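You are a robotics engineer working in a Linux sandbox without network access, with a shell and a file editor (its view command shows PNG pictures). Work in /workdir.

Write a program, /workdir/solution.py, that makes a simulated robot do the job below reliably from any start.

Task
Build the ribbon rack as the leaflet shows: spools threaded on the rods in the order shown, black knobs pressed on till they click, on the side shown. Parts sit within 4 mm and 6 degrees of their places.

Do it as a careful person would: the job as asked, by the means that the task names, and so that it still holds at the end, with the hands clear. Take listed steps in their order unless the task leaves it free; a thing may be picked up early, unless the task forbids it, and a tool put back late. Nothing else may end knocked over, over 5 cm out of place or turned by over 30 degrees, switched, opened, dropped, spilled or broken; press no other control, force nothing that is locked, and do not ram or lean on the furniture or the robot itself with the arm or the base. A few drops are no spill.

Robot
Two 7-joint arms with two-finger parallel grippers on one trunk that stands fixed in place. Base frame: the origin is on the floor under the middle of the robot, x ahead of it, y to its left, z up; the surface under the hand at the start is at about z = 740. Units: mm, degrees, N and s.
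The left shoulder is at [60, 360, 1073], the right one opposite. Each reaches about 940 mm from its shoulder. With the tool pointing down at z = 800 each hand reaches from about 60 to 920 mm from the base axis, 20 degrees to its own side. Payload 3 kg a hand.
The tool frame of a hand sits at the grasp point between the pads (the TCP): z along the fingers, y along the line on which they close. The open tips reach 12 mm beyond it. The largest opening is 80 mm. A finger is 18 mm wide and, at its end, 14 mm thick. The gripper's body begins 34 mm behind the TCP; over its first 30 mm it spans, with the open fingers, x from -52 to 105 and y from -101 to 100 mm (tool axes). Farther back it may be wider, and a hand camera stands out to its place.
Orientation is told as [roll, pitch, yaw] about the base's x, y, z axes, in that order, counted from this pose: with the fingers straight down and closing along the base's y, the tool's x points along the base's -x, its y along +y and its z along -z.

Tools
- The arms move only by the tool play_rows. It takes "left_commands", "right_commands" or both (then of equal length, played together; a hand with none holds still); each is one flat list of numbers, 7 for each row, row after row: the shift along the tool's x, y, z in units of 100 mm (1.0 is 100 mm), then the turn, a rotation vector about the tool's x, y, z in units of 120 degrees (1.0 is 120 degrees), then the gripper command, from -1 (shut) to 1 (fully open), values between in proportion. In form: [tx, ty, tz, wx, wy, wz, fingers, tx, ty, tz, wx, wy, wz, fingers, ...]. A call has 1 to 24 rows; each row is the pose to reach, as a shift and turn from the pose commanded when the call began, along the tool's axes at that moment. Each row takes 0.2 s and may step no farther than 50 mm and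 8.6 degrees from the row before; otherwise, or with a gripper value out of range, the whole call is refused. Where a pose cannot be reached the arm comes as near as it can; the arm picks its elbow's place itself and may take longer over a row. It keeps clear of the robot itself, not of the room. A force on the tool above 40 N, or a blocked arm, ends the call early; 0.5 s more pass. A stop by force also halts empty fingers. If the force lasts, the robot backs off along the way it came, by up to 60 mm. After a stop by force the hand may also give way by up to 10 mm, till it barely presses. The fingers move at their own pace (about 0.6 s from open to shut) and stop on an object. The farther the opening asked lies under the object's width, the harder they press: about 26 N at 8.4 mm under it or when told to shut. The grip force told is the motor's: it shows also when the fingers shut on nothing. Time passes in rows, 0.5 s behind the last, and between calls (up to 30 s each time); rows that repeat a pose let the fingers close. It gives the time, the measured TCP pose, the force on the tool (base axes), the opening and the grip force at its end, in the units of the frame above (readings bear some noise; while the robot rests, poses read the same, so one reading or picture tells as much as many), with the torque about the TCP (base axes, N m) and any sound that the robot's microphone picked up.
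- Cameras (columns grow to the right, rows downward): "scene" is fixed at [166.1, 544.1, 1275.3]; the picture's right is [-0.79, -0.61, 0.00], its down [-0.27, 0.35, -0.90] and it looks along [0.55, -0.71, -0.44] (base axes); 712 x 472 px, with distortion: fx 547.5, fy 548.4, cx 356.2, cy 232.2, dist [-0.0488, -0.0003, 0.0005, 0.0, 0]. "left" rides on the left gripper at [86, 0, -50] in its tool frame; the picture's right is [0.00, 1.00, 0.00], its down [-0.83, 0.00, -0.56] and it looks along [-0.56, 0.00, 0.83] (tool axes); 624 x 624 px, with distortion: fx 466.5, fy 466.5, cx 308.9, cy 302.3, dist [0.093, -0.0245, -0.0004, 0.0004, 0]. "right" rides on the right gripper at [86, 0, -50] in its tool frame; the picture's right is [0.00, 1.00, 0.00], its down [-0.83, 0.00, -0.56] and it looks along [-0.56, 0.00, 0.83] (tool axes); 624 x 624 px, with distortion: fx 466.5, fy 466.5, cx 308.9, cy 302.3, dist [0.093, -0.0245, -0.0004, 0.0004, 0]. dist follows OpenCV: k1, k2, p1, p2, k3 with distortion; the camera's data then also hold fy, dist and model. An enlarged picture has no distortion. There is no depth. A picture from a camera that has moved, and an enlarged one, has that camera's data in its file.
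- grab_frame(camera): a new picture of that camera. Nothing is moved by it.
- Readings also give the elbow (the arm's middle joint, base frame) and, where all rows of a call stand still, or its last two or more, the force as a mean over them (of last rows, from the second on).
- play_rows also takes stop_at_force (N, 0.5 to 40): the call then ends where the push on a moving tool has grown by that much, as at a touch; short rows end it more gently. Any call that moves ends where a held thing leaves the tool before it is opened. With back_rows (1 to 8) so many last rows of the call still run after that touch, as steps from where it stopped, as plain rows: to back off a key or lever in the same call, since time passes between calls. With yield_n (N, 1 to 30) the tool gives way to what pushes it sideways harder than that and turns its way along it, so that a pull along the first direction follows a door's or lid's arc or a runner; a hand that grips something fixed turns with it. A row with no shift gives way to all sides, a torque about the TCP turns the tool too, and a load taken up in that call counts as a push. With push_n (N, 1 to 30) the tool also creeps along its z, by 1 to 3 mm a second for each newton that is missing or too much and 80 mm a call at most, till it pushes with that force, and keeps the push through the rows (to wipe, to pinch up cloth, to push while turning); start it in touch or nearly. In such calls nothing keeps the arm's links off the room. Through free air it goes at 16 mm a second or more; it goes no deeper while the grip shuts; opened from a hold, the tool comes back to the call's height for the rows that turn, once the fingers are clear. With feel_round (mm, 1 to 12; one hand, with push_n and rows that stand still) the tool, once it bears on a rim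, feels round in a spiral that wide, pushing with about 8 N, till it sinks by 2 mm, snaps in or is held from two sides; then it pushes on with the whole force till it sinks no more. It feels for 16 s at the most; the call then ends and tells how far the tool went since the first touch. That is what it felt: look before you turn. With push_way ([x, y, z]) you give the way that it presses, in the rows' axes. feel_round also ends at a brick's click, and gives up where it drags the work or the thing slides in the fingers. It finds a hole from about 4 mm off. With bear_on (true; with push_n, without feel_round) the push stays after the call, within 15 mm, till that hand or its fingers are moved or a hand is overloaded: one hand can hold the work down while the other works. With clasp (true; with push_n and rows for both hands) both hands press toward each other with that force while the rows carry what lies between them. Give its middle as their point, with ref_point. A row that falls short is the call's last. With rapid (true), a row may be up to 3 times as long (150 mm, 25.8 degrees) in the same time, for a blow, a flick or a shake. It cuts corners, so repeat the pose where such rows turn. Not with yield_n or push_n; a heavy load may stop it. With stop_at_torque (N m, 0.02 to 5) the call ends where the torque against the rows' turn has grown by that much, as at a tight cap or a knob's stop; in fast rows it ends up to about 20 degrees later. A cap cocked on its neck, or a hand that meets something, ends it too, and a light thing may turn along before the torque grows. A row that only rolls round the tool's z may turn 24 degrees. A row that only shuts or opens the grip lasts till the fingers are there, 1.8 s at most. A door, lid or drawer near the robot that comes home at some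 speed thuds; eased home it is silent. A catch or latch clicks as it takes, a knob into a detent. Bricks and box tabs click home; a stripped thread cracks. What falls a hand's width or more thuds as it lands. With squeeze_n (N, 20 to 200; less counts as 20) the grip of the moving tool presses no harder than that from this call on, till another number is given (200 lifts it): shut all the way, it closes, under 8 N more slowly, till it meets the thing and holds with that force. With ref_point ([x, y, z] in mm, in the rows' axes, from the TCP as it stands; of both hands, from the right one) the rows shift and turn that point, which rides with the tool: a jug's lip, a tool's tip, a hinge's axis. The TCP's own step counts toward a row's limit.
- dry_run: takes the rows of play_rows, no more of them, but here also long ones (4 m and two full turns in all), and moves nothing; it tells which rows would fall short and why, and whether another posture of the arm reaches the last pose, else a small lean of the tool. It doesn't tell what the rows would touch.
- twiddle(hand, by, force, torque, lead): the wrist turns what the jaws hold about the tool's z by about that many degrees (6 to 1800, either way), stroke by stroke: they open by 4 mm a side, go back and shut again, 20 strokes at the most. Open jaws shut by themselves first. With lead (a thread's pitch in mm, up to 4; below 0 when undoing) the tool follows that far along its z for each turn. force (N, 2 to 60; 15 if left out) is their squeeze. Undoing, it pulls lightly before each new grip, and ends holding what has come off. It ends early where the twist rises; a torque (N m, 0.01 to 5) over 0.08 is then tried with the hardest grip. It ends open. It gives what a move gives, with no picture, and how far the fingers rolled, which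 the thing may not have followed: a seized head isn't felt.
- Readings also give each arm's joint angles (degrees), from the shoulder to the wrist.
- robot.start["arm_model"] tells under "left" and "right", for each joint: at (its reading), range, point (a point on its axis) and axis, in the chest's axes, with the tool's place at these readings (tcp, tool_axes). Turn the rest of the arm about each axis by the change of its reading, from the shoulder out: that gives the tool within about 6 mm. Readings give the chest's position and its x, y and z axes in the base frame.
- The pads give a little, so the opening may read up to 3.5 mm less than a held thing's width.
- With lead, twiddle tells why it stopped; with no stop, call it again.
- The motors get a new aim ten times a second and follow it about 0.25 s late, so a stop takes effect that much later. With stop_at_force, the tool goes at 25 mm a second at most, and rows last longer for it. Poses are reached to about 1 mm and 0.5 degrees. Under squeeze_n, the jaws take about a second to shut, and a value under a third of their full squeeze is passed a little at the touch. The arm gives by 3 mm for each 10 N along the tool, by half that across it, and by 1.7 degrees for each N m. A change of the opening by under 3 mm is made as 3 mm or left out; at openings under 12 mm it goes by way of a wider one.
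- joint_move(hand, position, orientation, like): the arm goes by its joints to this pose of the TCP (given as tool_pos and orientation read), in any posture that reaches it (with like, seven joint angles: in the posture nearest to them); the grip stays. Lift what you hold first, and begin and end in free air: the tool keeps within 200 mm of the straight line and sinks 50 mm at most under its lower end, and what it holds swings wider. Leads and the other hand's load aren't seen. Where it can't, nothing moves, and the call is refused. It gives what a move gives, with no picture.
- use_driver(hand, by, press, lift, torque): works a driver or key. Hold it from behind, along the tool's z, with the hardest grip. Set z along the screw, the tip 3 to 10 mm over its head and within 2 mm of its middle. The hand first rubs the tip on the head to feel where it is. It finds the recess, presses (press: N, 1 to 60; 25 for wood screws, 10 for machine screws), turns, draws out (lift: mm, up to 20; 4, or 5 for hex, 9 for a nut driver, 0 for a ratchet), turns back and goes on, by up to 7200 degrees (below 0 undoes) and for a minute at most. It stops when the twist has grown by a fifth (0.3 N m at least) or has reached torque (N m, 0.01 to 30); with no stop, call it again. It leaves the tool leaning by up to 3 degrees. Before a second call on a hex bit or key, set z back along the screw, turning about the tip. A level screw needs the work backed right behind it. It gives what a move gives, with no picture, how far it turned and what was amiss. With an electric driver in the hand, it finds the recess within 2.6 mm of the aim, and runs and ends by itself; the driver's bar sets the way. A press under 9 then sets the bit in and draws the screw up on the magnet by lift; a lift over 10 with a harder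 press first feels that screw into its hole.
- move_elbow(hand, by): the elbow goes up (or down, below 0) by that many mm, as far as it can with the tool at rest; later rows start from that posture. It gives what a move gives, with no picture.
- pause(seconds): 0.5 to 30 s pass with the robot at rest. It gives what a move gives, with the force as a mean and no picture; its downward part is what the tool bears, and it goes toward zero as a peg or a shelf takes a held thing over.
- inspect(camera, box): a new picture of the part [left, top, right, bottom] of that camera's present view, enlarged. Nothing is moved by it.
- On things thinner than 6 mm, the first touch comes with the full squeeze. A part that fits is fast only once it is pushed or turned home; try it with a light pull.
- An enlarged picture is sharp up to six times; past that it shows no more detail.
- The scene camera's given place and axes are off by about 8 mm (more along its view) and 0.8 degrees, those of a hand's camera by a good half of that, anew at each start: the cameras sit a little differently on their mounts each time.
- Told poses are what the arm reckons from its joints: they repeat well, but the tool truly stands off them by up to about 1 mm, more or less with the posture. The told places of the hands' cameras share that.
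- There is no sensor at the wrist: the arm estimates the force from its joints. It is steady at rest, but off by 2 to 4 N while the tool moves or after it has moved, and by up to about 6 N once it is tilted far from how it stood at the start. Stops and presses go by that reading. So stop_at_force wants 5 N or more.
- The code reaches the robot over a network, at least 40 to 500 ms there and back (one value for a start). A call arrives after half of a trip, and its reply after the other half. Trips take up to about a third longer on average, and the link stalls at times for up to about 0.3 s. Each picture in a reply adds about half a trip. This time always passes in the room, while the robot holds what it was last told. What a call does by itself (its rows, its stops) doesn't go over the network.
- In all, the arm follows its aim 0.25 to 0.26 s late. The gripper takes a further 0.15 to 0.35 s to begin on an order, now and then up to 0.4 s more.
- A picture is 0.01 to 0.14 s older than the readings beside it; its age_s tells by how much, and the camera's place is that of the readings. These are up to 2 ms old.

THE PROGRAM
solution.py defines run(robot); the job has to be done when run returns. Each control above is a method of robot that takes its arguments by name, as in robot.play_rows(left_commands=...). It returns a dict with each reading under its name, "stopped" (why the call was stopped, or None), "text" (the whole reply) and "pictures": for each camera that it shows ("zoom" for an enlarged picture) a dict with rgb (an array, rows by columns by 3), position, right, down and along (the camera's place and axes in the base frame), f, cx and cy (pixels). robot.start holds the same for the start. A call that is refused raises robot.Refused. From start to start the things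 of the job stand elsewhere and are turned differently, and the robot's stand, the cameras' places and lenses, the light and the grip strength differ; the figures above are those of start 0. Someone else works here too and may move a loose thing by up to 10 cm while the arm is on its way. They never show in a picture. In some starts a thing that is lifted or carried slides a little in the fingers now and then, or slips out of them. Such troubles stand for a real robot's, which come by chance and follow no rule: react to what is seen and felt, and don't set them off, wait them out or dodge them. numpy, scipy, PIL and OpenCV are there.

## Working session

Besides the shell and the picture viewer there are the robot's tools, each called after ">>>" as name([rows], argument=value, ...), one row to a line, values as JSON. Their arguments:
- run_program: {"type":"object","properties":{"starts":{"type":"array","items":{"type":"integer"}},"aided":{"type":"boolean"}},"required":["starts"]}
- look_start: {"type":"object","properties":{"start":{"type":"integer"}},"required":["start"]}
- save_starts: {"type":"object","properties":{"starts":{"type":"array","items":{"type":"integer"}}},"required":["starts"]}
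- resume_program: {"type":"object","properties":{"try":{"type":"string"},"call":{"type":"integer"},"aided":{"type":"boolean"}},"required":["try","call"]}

Start 0 reads:
t: 0.0
left_tool_pos: [405.8, 62.1, 1058.0]
left_orientation: [0.0, 0.0, 0.0]
left_force: [0.0, 0.0, 0.0]
left_wrist_torque: [0.0, 0.0, 0.0]
left_finger_gap: 79.9
left_grasp_force: 0.0
left_joint angles: [31.7, -14.9, 8.6, 136.9, 2.6, 57.9, 38.7]
left_elbow: [51.0, 350.8, 1399.0]
right_tool_pos: [577.8, -394.2, 1097.3]
right_orientation: [0.0, 0.0, 0.0]
right_force: [0.0, 0.0, 0.0]
right_wrist_torque: [0.0, 0.0, 0.0]
right_finger_gap: 79.9
right_grasp_force: 0.0
right_joint angles: [-4.8, -6.0, 1.0, 121.6, 0.1, 64.4, -3.8]
right_elbow: [109.0, -362.8, 1396.1]
chest position: [-0.1, -0.1, 1072.9]
chest axes: [[1.0, -0.0004, 0.0], [0.0004, 1.0, 0.0], [0.0, 0.0, 1.0]]
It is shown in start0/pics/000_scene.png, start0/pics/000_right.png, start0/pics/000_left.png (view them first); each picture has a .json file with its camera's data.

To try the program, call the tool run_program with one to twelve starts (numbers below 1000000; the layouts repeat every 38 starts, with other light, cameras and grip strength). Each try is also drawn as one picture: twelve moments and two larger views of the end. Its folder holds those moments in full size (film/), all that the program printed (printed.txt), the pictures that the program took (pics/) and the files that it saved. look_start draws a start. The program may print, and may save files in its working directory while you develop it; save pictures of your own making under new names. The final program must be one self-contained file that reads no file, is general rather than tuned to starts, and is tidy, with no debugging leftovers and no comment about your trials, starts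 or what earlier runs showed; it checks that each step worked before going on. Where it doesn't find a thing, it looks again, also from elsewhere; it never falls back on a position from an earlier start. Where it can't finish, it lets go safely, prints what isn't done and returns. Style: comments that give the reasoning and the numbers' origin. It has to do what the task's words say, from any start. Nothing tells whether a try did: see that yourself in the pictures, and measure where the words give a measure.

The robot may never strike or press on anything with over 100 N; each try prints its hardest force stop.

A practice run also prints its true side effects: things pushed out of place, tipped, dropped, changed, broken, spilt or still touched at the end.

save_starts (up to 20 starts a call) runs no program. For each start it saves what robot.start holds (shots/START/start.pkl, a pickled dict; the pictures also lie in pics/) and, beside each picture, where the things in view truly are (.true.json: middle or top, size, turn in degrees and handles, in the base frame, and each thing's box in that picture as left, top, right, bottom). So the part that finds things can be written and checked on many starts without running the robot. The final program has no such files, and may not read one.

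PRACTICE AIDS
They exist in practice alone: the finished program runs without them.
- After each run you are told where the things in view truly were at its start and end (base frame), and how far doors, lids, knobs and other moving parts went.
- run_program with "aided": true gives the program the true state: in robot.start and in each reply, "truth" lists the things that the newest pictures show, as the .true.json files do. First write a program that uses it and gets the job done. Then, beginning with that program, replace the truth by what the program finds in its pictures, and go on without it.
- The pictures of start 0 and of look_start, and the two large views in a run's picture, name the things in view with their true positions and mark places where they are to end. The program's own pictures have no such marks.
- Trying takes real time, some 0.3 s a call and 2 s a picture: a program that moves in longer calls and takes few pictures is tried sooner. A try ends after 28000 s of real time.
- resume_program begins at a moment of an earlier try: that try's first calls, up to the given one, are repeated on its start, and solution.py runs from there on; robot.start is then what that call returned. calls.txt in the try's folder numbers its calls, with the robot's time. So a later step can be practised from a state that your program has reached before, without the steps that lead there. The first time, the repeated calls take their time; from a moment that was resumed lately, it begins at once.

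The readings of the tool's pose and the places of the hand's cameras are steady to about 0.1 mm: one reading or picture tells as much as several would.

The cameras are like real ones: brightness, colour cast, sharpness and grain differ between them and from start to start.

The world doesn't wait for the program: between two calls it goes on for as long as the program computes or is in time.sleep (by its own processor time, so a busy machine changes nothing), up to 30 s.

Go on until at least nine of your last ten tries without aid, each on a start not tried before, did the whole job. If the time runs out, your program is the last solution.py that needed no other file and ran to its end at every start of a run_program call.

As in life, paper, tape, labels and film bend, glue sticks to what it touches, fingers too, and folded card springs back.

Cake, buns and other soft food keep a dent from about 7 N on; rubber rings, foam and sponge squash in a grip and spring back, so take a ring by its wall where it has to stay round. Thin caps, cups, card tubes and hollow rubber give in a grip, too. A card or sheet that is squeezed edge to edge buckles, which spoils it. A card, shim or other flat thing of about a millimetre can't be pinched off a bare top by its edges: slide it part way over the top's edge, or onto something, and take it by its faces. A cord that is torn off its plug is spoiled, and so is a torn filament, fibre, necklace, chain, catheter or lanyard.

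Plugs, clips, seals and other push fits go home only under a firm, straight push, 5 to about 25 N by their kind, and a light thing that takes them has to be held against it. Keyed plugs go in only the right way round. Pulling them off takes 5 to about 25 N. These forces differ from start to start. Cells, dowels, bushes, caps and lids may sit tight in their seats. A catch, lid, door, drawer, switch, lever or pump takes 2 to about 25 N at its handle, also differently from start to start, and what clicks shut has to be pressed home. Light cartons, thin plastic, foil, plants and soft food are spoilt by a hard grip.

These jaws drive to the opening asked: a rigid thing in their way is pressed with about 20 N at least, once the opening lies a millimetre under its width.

```bash
cd /workdir; ls -laR . | head -50; cat start0/pics/*.json
```

```text
.:
total 16
drwxr-xr-x  4 agent agent 4096 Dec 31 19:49 .
drwxr-xr-x 22 root  root  4096 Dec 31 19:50 ..
drwxr-xr-x  2 agent agent 4096 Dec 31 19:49 pics
drwxr-xr-x  3 agent agent 4096 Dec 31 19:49 start0

./pics:
total 8
drwxr-xr-x 2 agent agent 4096 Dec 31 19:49 .
drwxr-xr-x 4 agent agent 4096 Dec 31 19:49 ..

./start0:
total 12
drwxr-xr-x 3 agent agent 4096 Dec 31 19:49 .
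drwxr-xr-x 4 agent agent 4096 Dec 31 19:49 ..
drwxr-xr-x 2 agent agent 4096 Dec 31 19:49 pics

./start0/pics:
total 1564
drwxr-xr-x 2 agent agent   4096 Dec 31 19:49 .
drwxr-xr-x 3 agent agent   4096 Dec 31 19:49 ..
-rw-r--r-- 1 agent agent    271 Jan  1  1970 000_left.json
-rw-r--r-- 1 agent agent 489852 Jan  1  1970 000_left.png
-rw-r--r-- 1 agent agent    274 Jan  1  1970 000_right.json
-rw-r--r-- 1 agent agent 513042 Jan  1  1970 000_right.png
-rw-r--r-- 1 agent agent    273 Jan  1  1970 000_scene.json
-rw-r--r-- 1 agent agent 570514 Jan  1  1970 000_scene.png
{"position": [319.8, 63.2, 1107.4], "right": [0.0006, 1.0, -0.0002], "down": [0.8274, -0.0004, 0.5616], "along": [0.5616, -0.0005, -0.8274], "f": 466.5, "cx": 308.9, "cy": 302.3, "fy": 466.5, "dist": [0.093, -0.0245, -0.0004, 0.0004, 0], "model": "radial", "age_s": 0.03}{"position": [492.5, -394.2, 1146.9], "right": [0.0005, 1.0, -0.0002], "down": [0.8272, -0.0002, 0.5619], "along": [0.5619, -0.0004, -0.8272], "f": 466.5, "cx": 308.9, "cy": 302.3, "fy": 466.5, "dist": [0.093, -0.0245, -0.0004, 0.0004, 0], "model": "radial", "age_s": 0.045}{"position": [166.1, 544.1, 1275.3], "right": [-0.7913, -0.6115, 0.0], "down": [-0.2679, 0.3467, -0.8989], "along": [0.5497, -0.7113, -0.4381], "f": 547.5, "cx": 356.2, "cy": 232.2, "fy": 548.4, "dist": [-0.0488, -0.0003, 0.0005, 0.0, 0], "model": "radial", "age_s": 0.103}
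```

View /workdir/start0/pics/000_scene.png

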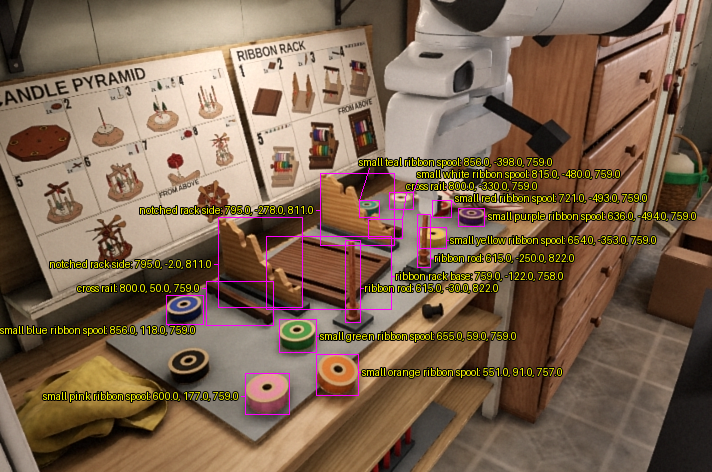

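View /workdir/start0/pics/000_right.png

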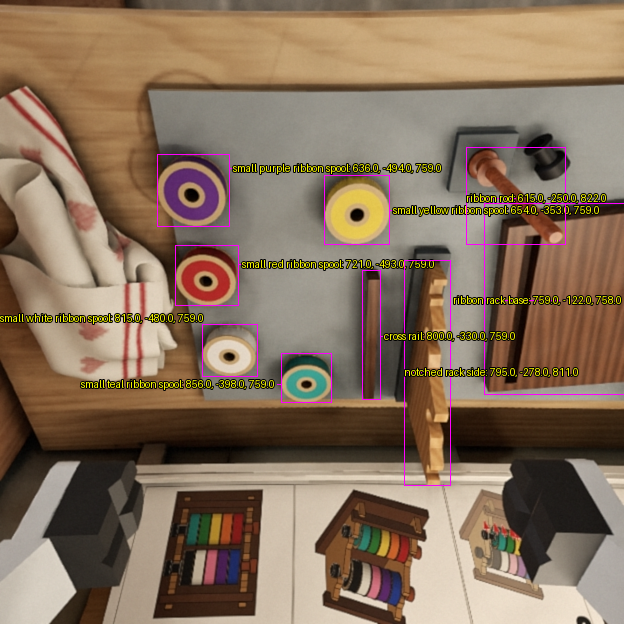

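View /workdir/start0/pics/000_left.png

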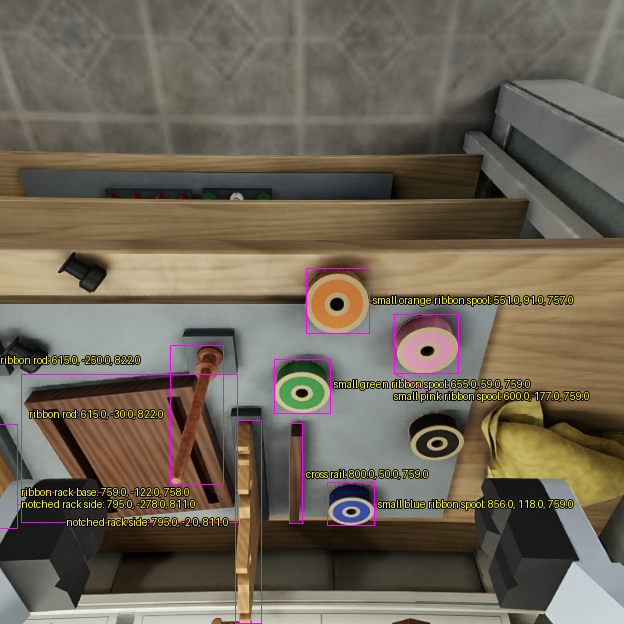

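>>> save_starts(starts=[0,1,2,3,4,5,6,7,8,9,10,11,12,13,14,15,16,17,18,19])

```text
shots/0: start.pkl, pics/000_scene.true.json, pics/000_right.true.json, pics/000_left.true.json
shots/1: start.pkl, pics/000_scene.true.json, pics/000_right.true.json, pics/000_left.true.json
shots/2: start.pkl, pics/000_scene.true.json, pics/000_right.true.json, pics/000_left.true.json
shots/3: start.pkl, pics/000_scene.true.json, pics/000_right.true.json, pics/000_left.true.json
shots/4: start.pkl, pics/000_scene.true.json, pics/000_right.true.json, pics/000_left.true.json
shots/5: start.pkl, pics/000_scene.true.json, pics/000_right.true.json, pics/000_left.true.json
shots/6: start.pkl, pics/000_scene.true.json, pics/000_right.true.json, pics/000_left.true.json
shots/7: start.pkl, pics/000_scene.true.json, pics/000_right.true.json, pics/000_left.true.json
shots/8: start.pkl, pics/000_scene.true.json, pics/000_right.true.json, pics/000_left.true.json
shots/9: start.pkl, pics/000_scene.true.json, pics/000_right.true.json, pics/000_left.true.json
shots/10: start.pkl, pics/000_scene.true.json, pics/000_right.true.json, pics/000_left.true.json
shots/11: start.pkl, pics/000_scene.true.json, pics/000_right.true.json, pics/000_left.true.json
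shots/12: start.pkl, pics/000_scene.true.json, pics/000_right.true.json, pics/000_left.true.json
shots/13: start.pkl, pics/000_scene.true.json, pics/000_right.true.json, pics/000_left.true.json
shots/14: start.pkl, pics/000_scene.true.json, pics/000_right.true.json, pics/000_left.true.json
shots/15: start.pkl, pics/000_scene.true.json, pics/000_right.true.json, pics/000_left.true.json
shots/16: start.pkl, pics/000_scene.true.json, pics/000_right.true.json, pics/000_left.true.json
shots/17: start.pkl, pics/000_scene.true.json, pics/000_right.true.json, pics/000_left.true.json
shots/18: start.pkl, pics/000_scene.true.json, pics/000_right.true.json, pics/000_left.true.json
shots/19: start.pkl, pics/000_scene.true.json, pics/000_right.true.json, pics/000_left.true.json
```

```bash
cd /workdir; ls -R shots | head -40; nproc; free -g; python3 -c "import cv2,scipy,numpy,sys;print(cv2.__version__,scipy.__version__,numpy.__version__,sys.version)"; pip list 2>/dev/null
```

```text
shots:
0
1
10
11
12
13
14
15
16
17
18
19
2
3
4
5
6
7
8
9

shots/0:
pics
start.pkl

shots/0/pics:
000_left.json
000_left.png
000_left.true.json
000_right.json
000_right.png
000_right.true.json
000_scene.json
000_scene.png
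000_scene.true.json

shots/1:
pics
start.pkl
2
               total        used        free      shared  buff/cache   available
Mem:               3           0           3           0           0           3
Swap:              0           0           0
4.12.0 1.16.1 2.3.5 3.13.15 (main, Aug  5 2026, 12:25:43) [GCC 15.3.0]
```

```bash
cd /workdir; python3 -c "
import json
for c in ['scene','left','right']:
    d=json.load(open(f'shots/0/pics/000_{c}.true.json'))
    print(c, type(d))
    for t in (d if isinstance(d,list) else d.items()): print('  ',t)
import pickle
s=pickle.load(open('shots/0/start.pkl','rb'))
for k,v in s.items():
    if k=='pictures':
        for c,p in v.items(): print(c,{a:(b if a!='rgb' else b.shape) for a,b in p.items()})
    else: print(k,':',v)
"
```

```text
scene <class 'dict'>
   ('time_s', 0.0)
   ('things', [{'name': 'ribbon rack base', 'centre': [759.0, -122.0, 758.0], 'size': [170.0, 204.0, 18.0], 'yaw': 97.0, 'tilt': 0, 'foot_top_z': [749.0, 767.0], 'box': [266, 236, 391, 309]}, {'name': 'notched rack side', 'centre': [795.0, -2.0, 811.0], 'size': [12.0, 180.0, 125.0], 'yaw': -90.0, 'tilt': 0, 'foot_top_z': [749.0, 874.0], 'box': [218, 217, 302, 307]}, {'name': 'cross rail', 'centre': [800.0, 50.0, 759.0], 'size': [160.0, 12.0, 20.0], 'yaw': -2.0, 'tilt': 0, 'foot_top_z': [749.0, 769.0], 'box': [206, 281, 273, 325]}, {'name': 'ribbon rod', 'centre': [615.0, -30.0, 822.0], 'size': [24.0, 24.0, 146.0], 'yaw': -90.0, 'tilt': 0, 'foot_top_z': [749.0, 895.0], 'box': [345, 240, 360, 322]}, {'name': 'small red ribbon spool', 'centre': [721.0, -493.0, 759.0], 'size': [56.0, 56.0, 20.0], 'yaw': 163.0, 'tilt': 0, 'foot_top_z': [749.0, 769.0], 'box': [432, 200, 451, 217]}, {'name': 'small orange ribbon spool', 'centre': [551.0, 91.0, 757.0], 'size':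 [56.0, 56.0, 20.0], 'yaw': 91.0, 'tilt': 15, 'foot_top_z': [740.0, 774.0], 'box': [316, 354, 358, 395]}, {'name': 'small yellow ribbon spool', 'centre': [654.0, -353.0, 759.0], 'size': [56.0, 56.0, 20.0], 'yaw': -94.0, 'tilt': 0, 'foot_top_z': [749.0, 769.0], 'box': [419, 227, 446, 248]}, {'name': 'small green ribbon spool', 'centre': [655.0, 59.0, 759.0], 'size': [56.0, 56.0, 20.0], 'yaw': -24.0, 'tilt': 0, 'foot_top_z': [749.0, 769.0], 'box': [279, 319, 316, 352]}, {'name': 'small teal ribbon spool', 'centre': [856.0, -398.0, 759.0], 'size': [56.0, 56.0, 20.0], 'yaw': -90.0, 'tilt': 0, 'foot_top_z': [749.0, 769.0], 'box': [359, 200, 379, 217]}, {'name': 'notched rack side', 'centre': [795.0, -278.0, 811.0], 'size': [12.0, 180.0, 125.0], 'yaw': -90.0, 'tilt': 0, 'foot_top_z': [749.0, 874.0], 'box': [320, 173, 394, 245]}, {'name': 'cross rail', 'centre': [800.0, -330.0, 759.0], 'size': [160.0, 12.0, 20.0], 'yaw': 2.0, 'tilt': 0, 'foot_top_z': [749.0, 769.0], 'box': [368, 219, 402, 238]}, {'name': 'ribbon rod', 'centre': [615.0, -250.0, 822.0], 'size': [24.0, 24.0, 146.0], 'yaw': -90.0, 'tilt': 0, 'foot_top_z': [749.0, 895.0], 'box': [417, 214, 430, 267]}, {'name': 'small blue ribbon spool', 'centre': [856.0, 118.0, 759.0], 'size': [56.0, 56.0, 20.0], 'yaw': -90.0, 'tilt': 0, 'foot_top_z': [749.0, 769.0], 'box': [166, 295, 203, 324]}, {'name': 'small purple ribbon spool', 'centre': [636.0, -494.0, 759.0], 'size': [56.0, 56.0, 20.0], 'yaw': 74.0, 'tilt': 0, 'foot_top_z': [749.0, 769.0], 'box': [458, 208, 484, 226]}, {'name': 'small pink ribbon spool', 'centre': [600.0, 177.0, 759.0], 'size': [56.0, 56.0, 20.0], 'yaw': 119.0, 'tilt': 0, 'foot_top_z': [749.0, 769.0], 'box': [245, 373, 289, 414]}, {'name': 'small white ribbon spool', 'centre': [815.0, -480.0, 759.0], 'size':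 [56.0, 56.0, 20.0], 'yaw': -90.0, 'tilt': 0, 'foot_top_z': [749.0, 769.0], 'box': [389, 192, 413, 209]}])
left <class 'dict'>
   ('time_s', 0.0)
   ('things', [{'name': 'ribbon rack base', 'centre': [759.0, -122.0, 758.0], 'size': [170.0, 204.0, 18.0], 'yaw': 97.0, 'tilt': 0, 'foot_top_z': [749.0, 767.0], 'box': [21, 374, 237, 522]}, {'name': 'notched rack side', 'centre': [795.0, -2.0, 811.0], 'size': [12.0, 180.0, 125.0], 'yaw': -90.0, 'tilt': 0, 'foot_top_z': [749.0, 874.0], 'box': [235, 420, 261, 623]}, {'name': 'cross rail', 'centre': [800.0, 50.0, 759.0], 'size': [160.0, 12.0, 20.0], 'yaw': -2.0, 'tilt': 0, 'foot_top_z': [749.0, 769.0], 'box': [289, 423, 302, 523]}, {'name': 'ribbon rod', 'centre': [615.0, -30.0, 822.0], 'size': [24.0, 24.0, 146.0], 'yaw': -90.0, 'tilt': 0, 'foot_top_z': [749.0, 895.0], 'box': [170, 345, 223, 484]}, {'name': 'small red ribbon spool', 'centre': [721.0, -493.0, 759.0], 'size': [56.0, 56.0, 20.0], 'yaw': 163.0, 'tilt': 0, 'foot_top_z': [749.0, 769.0]}, {'name': 'small orange ribbon spool', 'centre': [551.0, 91.0, 757.0], 'size': [56.0, 56.0, 20.0], 'yaw': 91.0, 'tilt': 15, 'foot_top_z': [740.0, 774.0], 'box': [306, 268, 369, 333]}, {'name': 'small yellow ribbon spool', 'centre': [654.0, -353.0, 759.0], 'size': [56.0, 56.0, 20.0], 'yaw': -94.0, 'tilt': 0, 'foot_top_z': [749.0, 769.0]}, {'name': 'small green ribbon spool', 'centre': [655.0, 59.0, 759.0], 'size': [56.0, 56.0, 20.0], 'yaw': -24.0, 'tilt': 0, 'foot_top_z': [749.0, 769.0], 'box': [274, 359, 330, 413]}, {'name': 'small teal ribbon spool', 'centre': [856.0, -398.0, 759.0], 'size': [56.0, 56.0, 20.0], 'yaw': -90.0, 'tilt': 0, 'foot_top_z': [749.0, 769.0]}, {'name': 'notched rack side', 'centre': [795.0, -278.0, 811.0], 'size': [12.0, 180.0, 125.0], 'yaw': -90.0, 'tilt': 0, 'foot_top_z':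 [749.0, 874.0], 'box': [-19, 424, 17, 528]}, {'name': 'cross rail', 'centre': [800.0, -330.0, 759.0], 'size': [160.0, 12.0, 20.0], 'yaw': 2.0, 'tilt': 0, 'foot_top_z': [749.0, 769.0]}, {'name': 'ribbon rod', 'centre': [615.0, -250.0, 822.0], 'size': [24.0, 24.0, 146.0], 'yaw': -90.0, 'tilt': 0, 'foot_top_z': [749.0, 895.0], 'box': [-15, 353, -11, 366]}, {'name': 'small blue ribbon spool', 'centre': [856.0, 118.0, 759.0], 'size': [56.0, 56.0, 20.0], 'yaw': -90.0, 'tilt': 0, 'foot_top_z': [749.0, 769.0], 'box': [327, 482, 374, 525]}, {'name': 'small purple ribbon spool', 'centre': [636.0, -494.0, 759.0], 'size': [56.0, 56.0, 20.0], 'yaw': 74.0, 'tilt': 0, 'foot_top_z': [749.0, 769.0]}, {'name': 'small pink ribbon spool', 'centre': [600.0, 177.0, 759.0], 'size': [56.0, 56.0, 20.0], 'yaw': 119.0, 'tilt': 0, 'foot_top_z': [749.0, 769.0], 'box': [394, 314, 458, 373]}, {'name': 'small white ribbon spool', 'centre': [815.0, -480.0, 759.0], 'size': [56.0, 56.0, 20.0], 'yaw': -90.0, 'tilt': 0, 'foot_top_z': [749.0, 769.0]}])
right <class 'dict'>
   ('time_s', 0.0)
   ('things', [{'name': 'ribbon rack base', 'centre': [759.0, -122.0, 758.0], 'size': [170.0, 204.0, 18.0], 'yaw': 97.0, 'tilt': 0, 'foot_top_z': [749.0, 767.0], 'box': [484, 203, 634, 394]}, {'name': 'notched rack side', 'centre': [795.0, -2.0, 811.0], 'size': [12.0, 180.0, 125.0], 'yaw': -90.0, 'tilt': 0, 'foot_top_z': [749.0, 874.0]}, {'name': 'cross rail', 'centre': [800.0, 50.0, 759.0], 'size': [160.0, 12.0, 20.0], 'yaw': -2.0, 'tilt': 0, 'foot_top_z': [749.0, 769.0]}, {'name': 'ribbon rod', 'centre': [615.0, -30.0, 822.0], 'size': [24.0, 24.0, 146.0], 'yaw': -90.0, 'tilt': 0, 'foot_top_z': [749.0, 895.0]}, {'name': 'small red ribbon spool', 'centre': [721.0, -493.0, 759.0], 'size': [56.0, 56.0, 20.0], 'yaw': 163.0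, 'tilt': 0, 'foot_top_z': [749.0, 769.0], 'box': [175, 245, 238, 305]}, {'name': 'small orange ribbon spool', 'centre': [551.0, 91.0, 757.0], 'size': [56.0, 56.0, 20.0], 'yaw': 91.0, 'tilt': 15, 'foot_top_z': [740.0, 774.0]}, {'name': 'small yellow ribbon spool', 'centre': [654.0, -353.0, 759.0], 'size': [56.0, 56.0, 20.0], 'yaw': -94.0, 'tilt': 0, 'foot_top_z': [749.0, 769.0], 'box': [324, 175, 389, 244]}, {'name': 'small green ribbon spool', 'centre': [655.0, 59.0, 759.0], 'size': [56.0, 56.0, 20.0], 'yaw': -24.0, 'tilt': 0, 'foot_top_z': [749.0, 769.0]}, {'name': 'small teal ribbon spool', 'centre': [856.0, -398.0, 759.0], 'size': [56.0, 56.0, 20.0], 'yaw': -90.0, 'tilt': 0, 'foot_top_z': [749.0, 769.0], 'box': [281, 353, 331, 402]}, {'name': 'notched rack side', 'centre': [795.0, -278.0, 811.0], 'size': [12.0, 180.0, 125.0], 'yaw': -90.0, 'tilt': 0, 'foot_top_z': [749.0, 874.0], 'box': [404, 260, 450, 485]}, {'name': 'cross rail', 'centre': [800.0, -330.0, 759.0], 'size': [160.0, 12.0, 20.0], 'yaw': 2.0, 'tilt': 0, 'foot_top_z': [749.0, 769.0], 'box': [362, 270, 380, 399]}, {'name': 'ribbon rod', 'centre': [615.0, -250.0, 822.0], 'size': [24.0, 24.0, 146.0], 'yaw': -90.0, 'tilt': 0, 'foot_top_z': [749.0, 895.0], 'box': [466, 147, 565, 244]}, {'name': 'small blue ribbon spool', 'centre': [856.0, 118.0, 759.0], 'size': [56.0, 56.0, 20.0], 'yaw': -90.0, 'tilt': 0, 'foot_top_z': [749.0, 769.0]}, {'name': 'small purple ribbon spool', 'centre': [636.0, -494.0, 759.0], 'size': [56.0, 56.0, 20.0], 'yaw': 74.0, 'tilt': 0, 'foot_top_z': [749.0, 769.0], 'box': [157, 154, 229, 226]}, {'name': 'small pink ribbon spool', 'centre': [600.0, 177.0, 759.0], 'size': [56.0, 56.0, 20.0], 'yaw': 119.0, 'tilt': 0, 'foot_top_z': [749.0, 769.0]}, {'name': 'small white ribbon spool', 'centre':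 [815.0, -480.0, 759.0], 'size': [56.0, 56.0, 20.0], 'yaw': -90.0, 'tilt': 0, 'foot_top_z': [749.0, 769.0], 'box': [202, 324, 257, 376]}])
stopped : None
text : t: 0.0
left_tool_pos: [405.8, 62.1, 1058.0]
left_orientation: [0.0, 0.0, 0.0]
left_force: [0.0, 0.0, 0.0]
left_wrist_torque: [0.0, 0.0, 0.0]
left_finger_gap: 79.9
left_grasp_force: 0.0
left_joint angles: [31.7, -14.9, 8.6, 136.9, 2.6, 57.9, 38.7]
left_elbow: [51.0, 350.8, 1399.0]
right_tool_pos: [577.8, -394.2, 1097.3]
right_orientation: [0.0, 0.0, 0.0]
right_force: [0.0, 0.0, 0.0]
right_wrist_torque: [0.0, 0.0, 0.0]
right_finger_gap: 79.9
right_grasp_force: 0.0
right_joint angles: [-4.8, -6.0, 1.0, 121.6, 0.1, 64.4, -3.8]
right_elbow: [109.0, -362.8, 1396.1]
chest position: [-0.1, -0.1, 1072.9]
chest axes: [[1.0, -0.0004, 0.0], [0.0004, 1.0, 0.0], [0.0, 0.0, 1.0]]
t : 0.0
left_tool_pos : [405.8, 62.1, 1058.0]
left_orientation : [0.0, 0.0, 0.0]
left_force : [0.0, 0.0, 0.0]
left_wrist_torque : [0.0, 0.0, 0.0]
left_finger_gap : 79.9
left_grasp_force : 0.0
left_joint angles : [31.7, -14.9, 8.6, 136.9, 2.6, 57.9, 38.7]
left_elbow : [51.0, 350.8, 1399.0]
right_tool_pos : [577.8, -394.2, 1097.3]
right_orientation : [0.0, 0.0, 0.0]
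right_force : [0.0, 0.0, 0.0]
right_wrist_torque : [0.0, 0.0, 0.0]
right_finger_gap : 79.9
right_grasp_force : 0.0
right_joint angles : [-4.8, -6.0, 1.0, 121.6, 0.1, 64.4, -3.8]
right_elbow : [109.0, -362.8, 1396.1]
chest position : [-0.1, -0.1, 1072.9]
chest axes : [[1.0, -0.0004, 0.0], [0.0004, 1.0, 0.0], [0.0, 0.0, 1.0]]
scene {'position': array([ 166.1,  544.1, 1275.3]), 'right': array([-0.7913, -0.6115,  0.    ]), 'down': array([-0.2679,  0.3467, -0.8989]), 'along': array([ 0.5497, -0.7113, -0.4381]), 'f': 547.5, 'cx': 356.2, 'cy': 232.2, 'fy': 548.4, 'dist': array([-0.0488, -0.0003,  0.0005,  0.    ,  0.    ]), 'model': 'radial', 'age_s': 0.103, 'rgb': (472, 712, 3)}
right {'position': array([ 492.5, -394.2, 1146.9]), 'right': array([ 5.e-04,  1.e+00, -2.e-04]), 'down': array([ 8.272e-01, -2.000e-04,  5.619e-01]), 'along': array([ 5.619e-01, -4.000e-04, -8.272e-01]), 'f': 466.5, 'cx': 308.9, 'cy': 302.3, 'fy': 466.5, 'dist': array([ 0.093 , -0.0245, -0.0004,  0.0004,  0.    ]), 'model': 'radial', 'age_s': 0.045, 'rgb': (624, 624, 3)}
left {'position': array([ 319.8,   63.2, 1107.4]), 'right': array([ 6.e-04,  1.e+00, -2.e-04]), 'down': array([ 8.274e-01, -4.000e-04,  5.616e-01]), 'along': array([ 5.616e-01, -5.000e-04, -8.274e-01]), 'f': 466.5, 'cx': 308.9, 'cy': 302.3, 'fy': 466.5, 'dist': array([ 0.093 , -0.0245, -0.0004,  0.0004,  0.    ]), 'model': 'radial', 'age_s': 0.03, 'rgb': (624, 624, 3)}
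arm_model : {'left': {'at': [31.71, -14.93, 8.65, 136.89, 2.63, 57.92, 38.65], 'range': [[-164.0, 164.0], [-99.0, 99.0], [-164.0, 164.0], [6.0, 174.0], [-164.0, 164.0], [-33.0, 179.0], [-209.0, 119.0]], 'point': [[60.0, 360.0, 0.0], [60.0, 360.0, 0.0], [-9.3, 402.8, 305.3], [51.2, 350.8, 326.3], [337.0, 117.2, 192.1], [337.0, 117.2, 192.1], [405.7, 62.2, 85.1]], 'axis': [[0.0, 0.0, -1.0], [0.5256, 0.8507, 0.0], [0.2192, -0.1355, -0.9662], [0.6433, 0.7647, 0.0388], [-0.6614, 0.5294, 0.5313], [0.6249, 0.7807, -0.0001], [0.0003, -0.0001, 1.0]], 'slides': [False, False, False, False, False, False, False], 'tcp': [405.7, 62.3, -14.9], 'tool_axes': [[-1.0, 0.0004, 0.0003], [0.0004, 1.0, 0.0001], [-0.0003, 0.0001, -1.0]]}, 'right': {'at': [-4.76, -5.98, 1.0, 121.57, 0.12, 64.4, -3.8], 'range': [[-164.0, 164.0], [-99.0, 99.0], [-164.0, 164.0], [6.0, 174.0], [-164.0, 164.0], [-33.0, 179.0], [-209.0, 119.0]], 'point': [[60.0, -360.0, 0.0], [60.0, -360.0, 0.0], [27.2, -357.3, 314.3], [109.1, -362.7, 322.9], [490.2, -388.0, 231.4], [490.2, -388.0, 231.4], [578.0, -393.8, 124.4]], 'axis': [[0.0, 0.0, 1.0], [0.0831, 0.9965, 0.0], [-0.1037, 0.0086, 0.9946], [0.0658, 0.9978, -0.0018], [0.8999, -0.0602, -0.432], [0.0667, 0.9978, 0.0], [0.0002, 0.0, -1.0]], 'slides': [False, False, False, False, False, False, False], 'tcp': [578.1, -393.8, 24.4], 'tool_axes': [[-1.0, 0.0004, -0.0002], [0.0004, 1.0, 0.0], [0.0002, 0.0, -1.0]]}}
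```

```bash
cd /workdir; mkdir -p v; python3 -c "
from PIL import Image
for g in range(0,2):
    W=Image.new('RGB',(712*2,472*3))
    for i in range(6):
        W.paste(Image.open(f'shots/{g*6+i}/pics/000_scene.png'),((i%2)*712,(i//2)*472))
    W.save(f'v/sc{g}.png')
"
```

```text
(no output)
```

View /workdir/v/sc0.png

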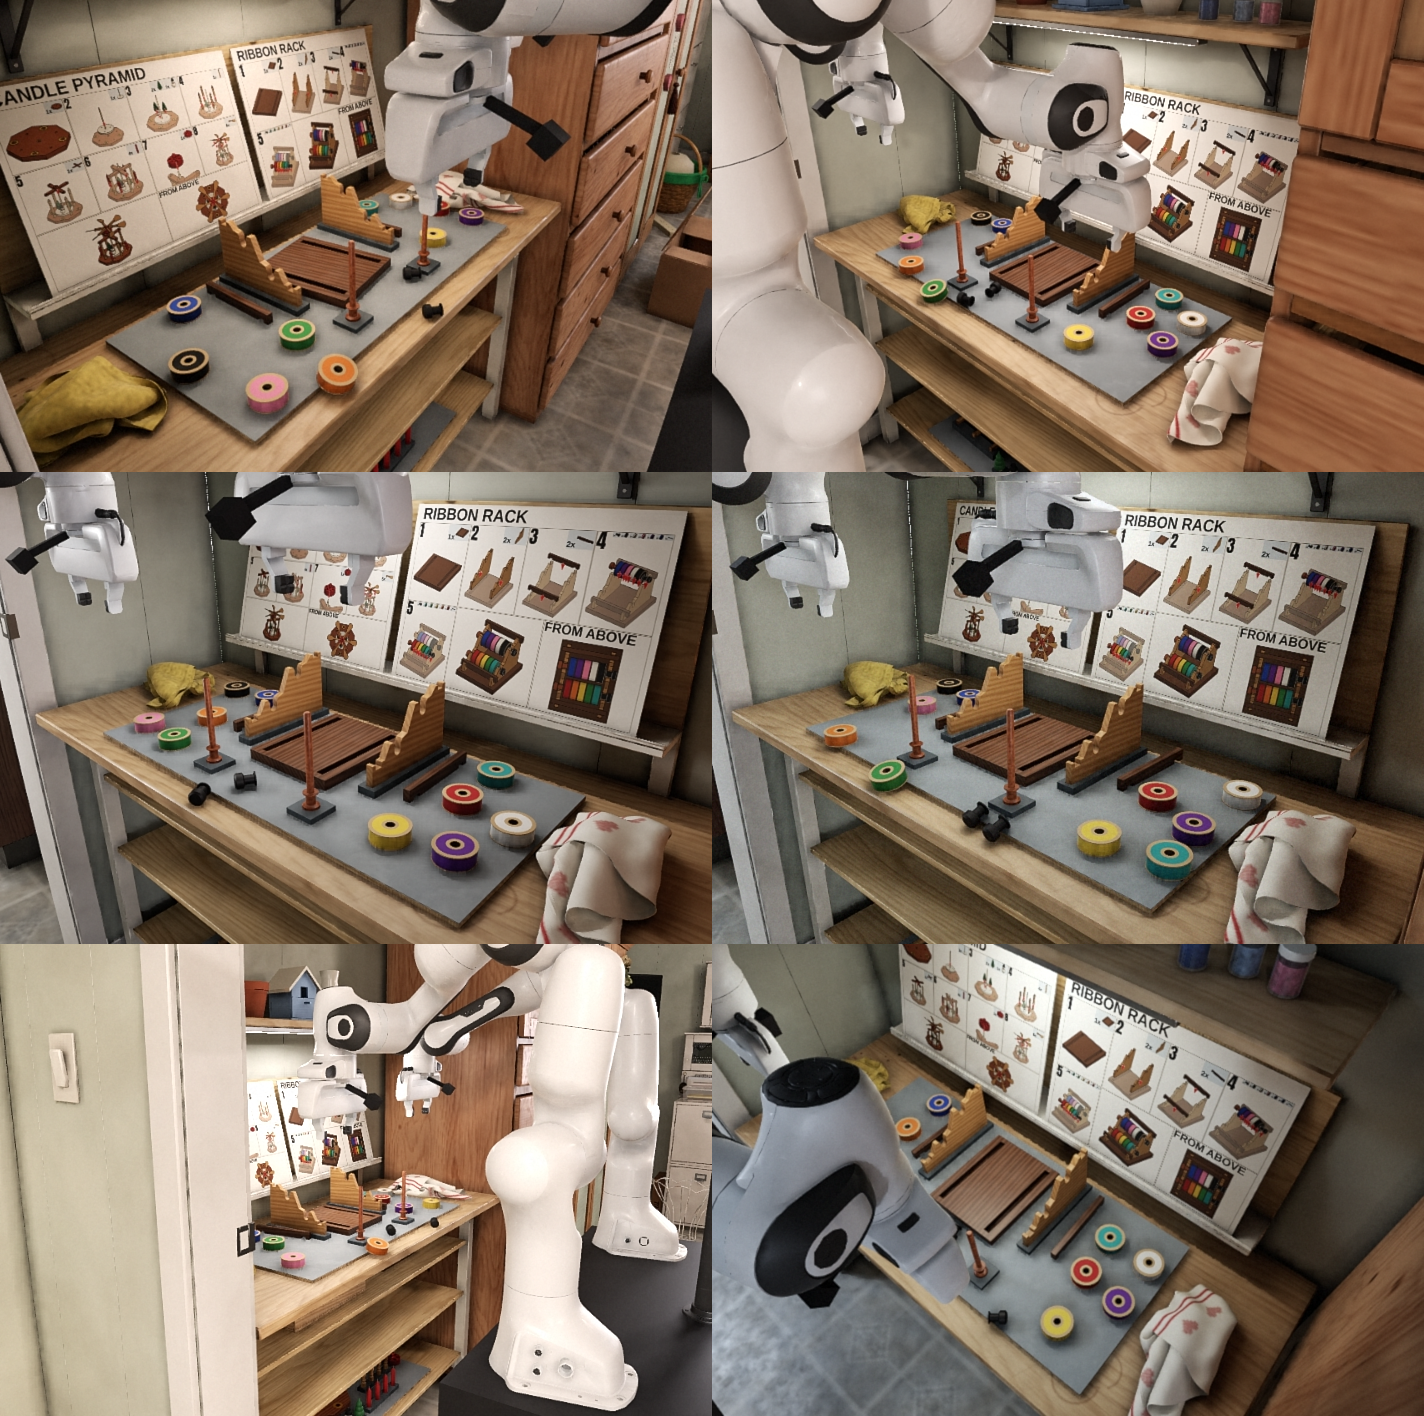

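>>> save_starts(starts=[20,21,22,23,24,25,26,27,28,29,30,31,32,33,34,35,36,37,38,39])

```text
shots/20: start.pkl, pics/000_scene.true.json, pics/000_right.true.json, pics/000_left.true.json
shots/21: start.pkl, pics/000_scene.true.json, pics/000_right.true.json, pics/000_left.true.json
shots/22: start.pkl, pics/000_scene.true.json, pics/000_right.true.json, pics/000_left.true.json
shots/23: start.pkl, pics/000_scene.true.json, pics/000_right.true.json, pics/000_left.true.json
shots/24: start.pkl, pics/000_scene.true.json, pics/000_right.true.json, pics/000_left.true.json
shots/25: start.pkl, pics/000_scene.true.json, pics/000_right.true.json, pics/000_left.true.json
shots/26: start.pkl, pics/000_scene.true.json, pics/000_right.true.json, pics/000_left.true.json
shots/27: start.pkl, pics/000_scene.true.json, pics/000_right.true.json, pics/000_left.true.json
shots/28: start.pkl, pics/000_scene.true.json, pics/000_right.true.json, pics/000_left.true.json
shots/29: start.pkl, pics/000_scene.true.json, pics/000_right.true.json, pics/000_left.true.json
shots/30: start.pkl, pics/000_scene.true.json, pics/000_right.true.json, pics/000_left.true.json
shots/31: start.pkl, pics/000_scene.true.json, pics/000_right.true.json, pics/000_left.true.json
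shots/32: start.pkl, pics/000_scene.true.json, pics/000_right.true.json, pics/000_left.true.json
shots/33: start.pkl, pics/000_scene.true.json, pics/000_right.true.json, pics/000_left.true.json
shots/34: start.pkl, pics/000_scene.true.json, pics/000_right.true.json, pics/000_left.true.json
shots/35: start.pkl, pics/000_scene.true.json, pics/000_right.true.json, pics/000_left.true.json
shots/36: start.pkl, pics/000_scene.true.json, pics/000_right.true.json, pics/000_left.true.json
shots/37: start.pkl, pics/000_scene.true.json, pics/000_right.true.json, pics/000_left.true.json
shots/38: start.pkl, pics/000_scene.true.json, pics/000_right.true.json, pics/000_left.true.json
shots/39: start.pkl, pics/000_scene.true.json, pics/000_right.true.json, pics/000_left.true.json
```

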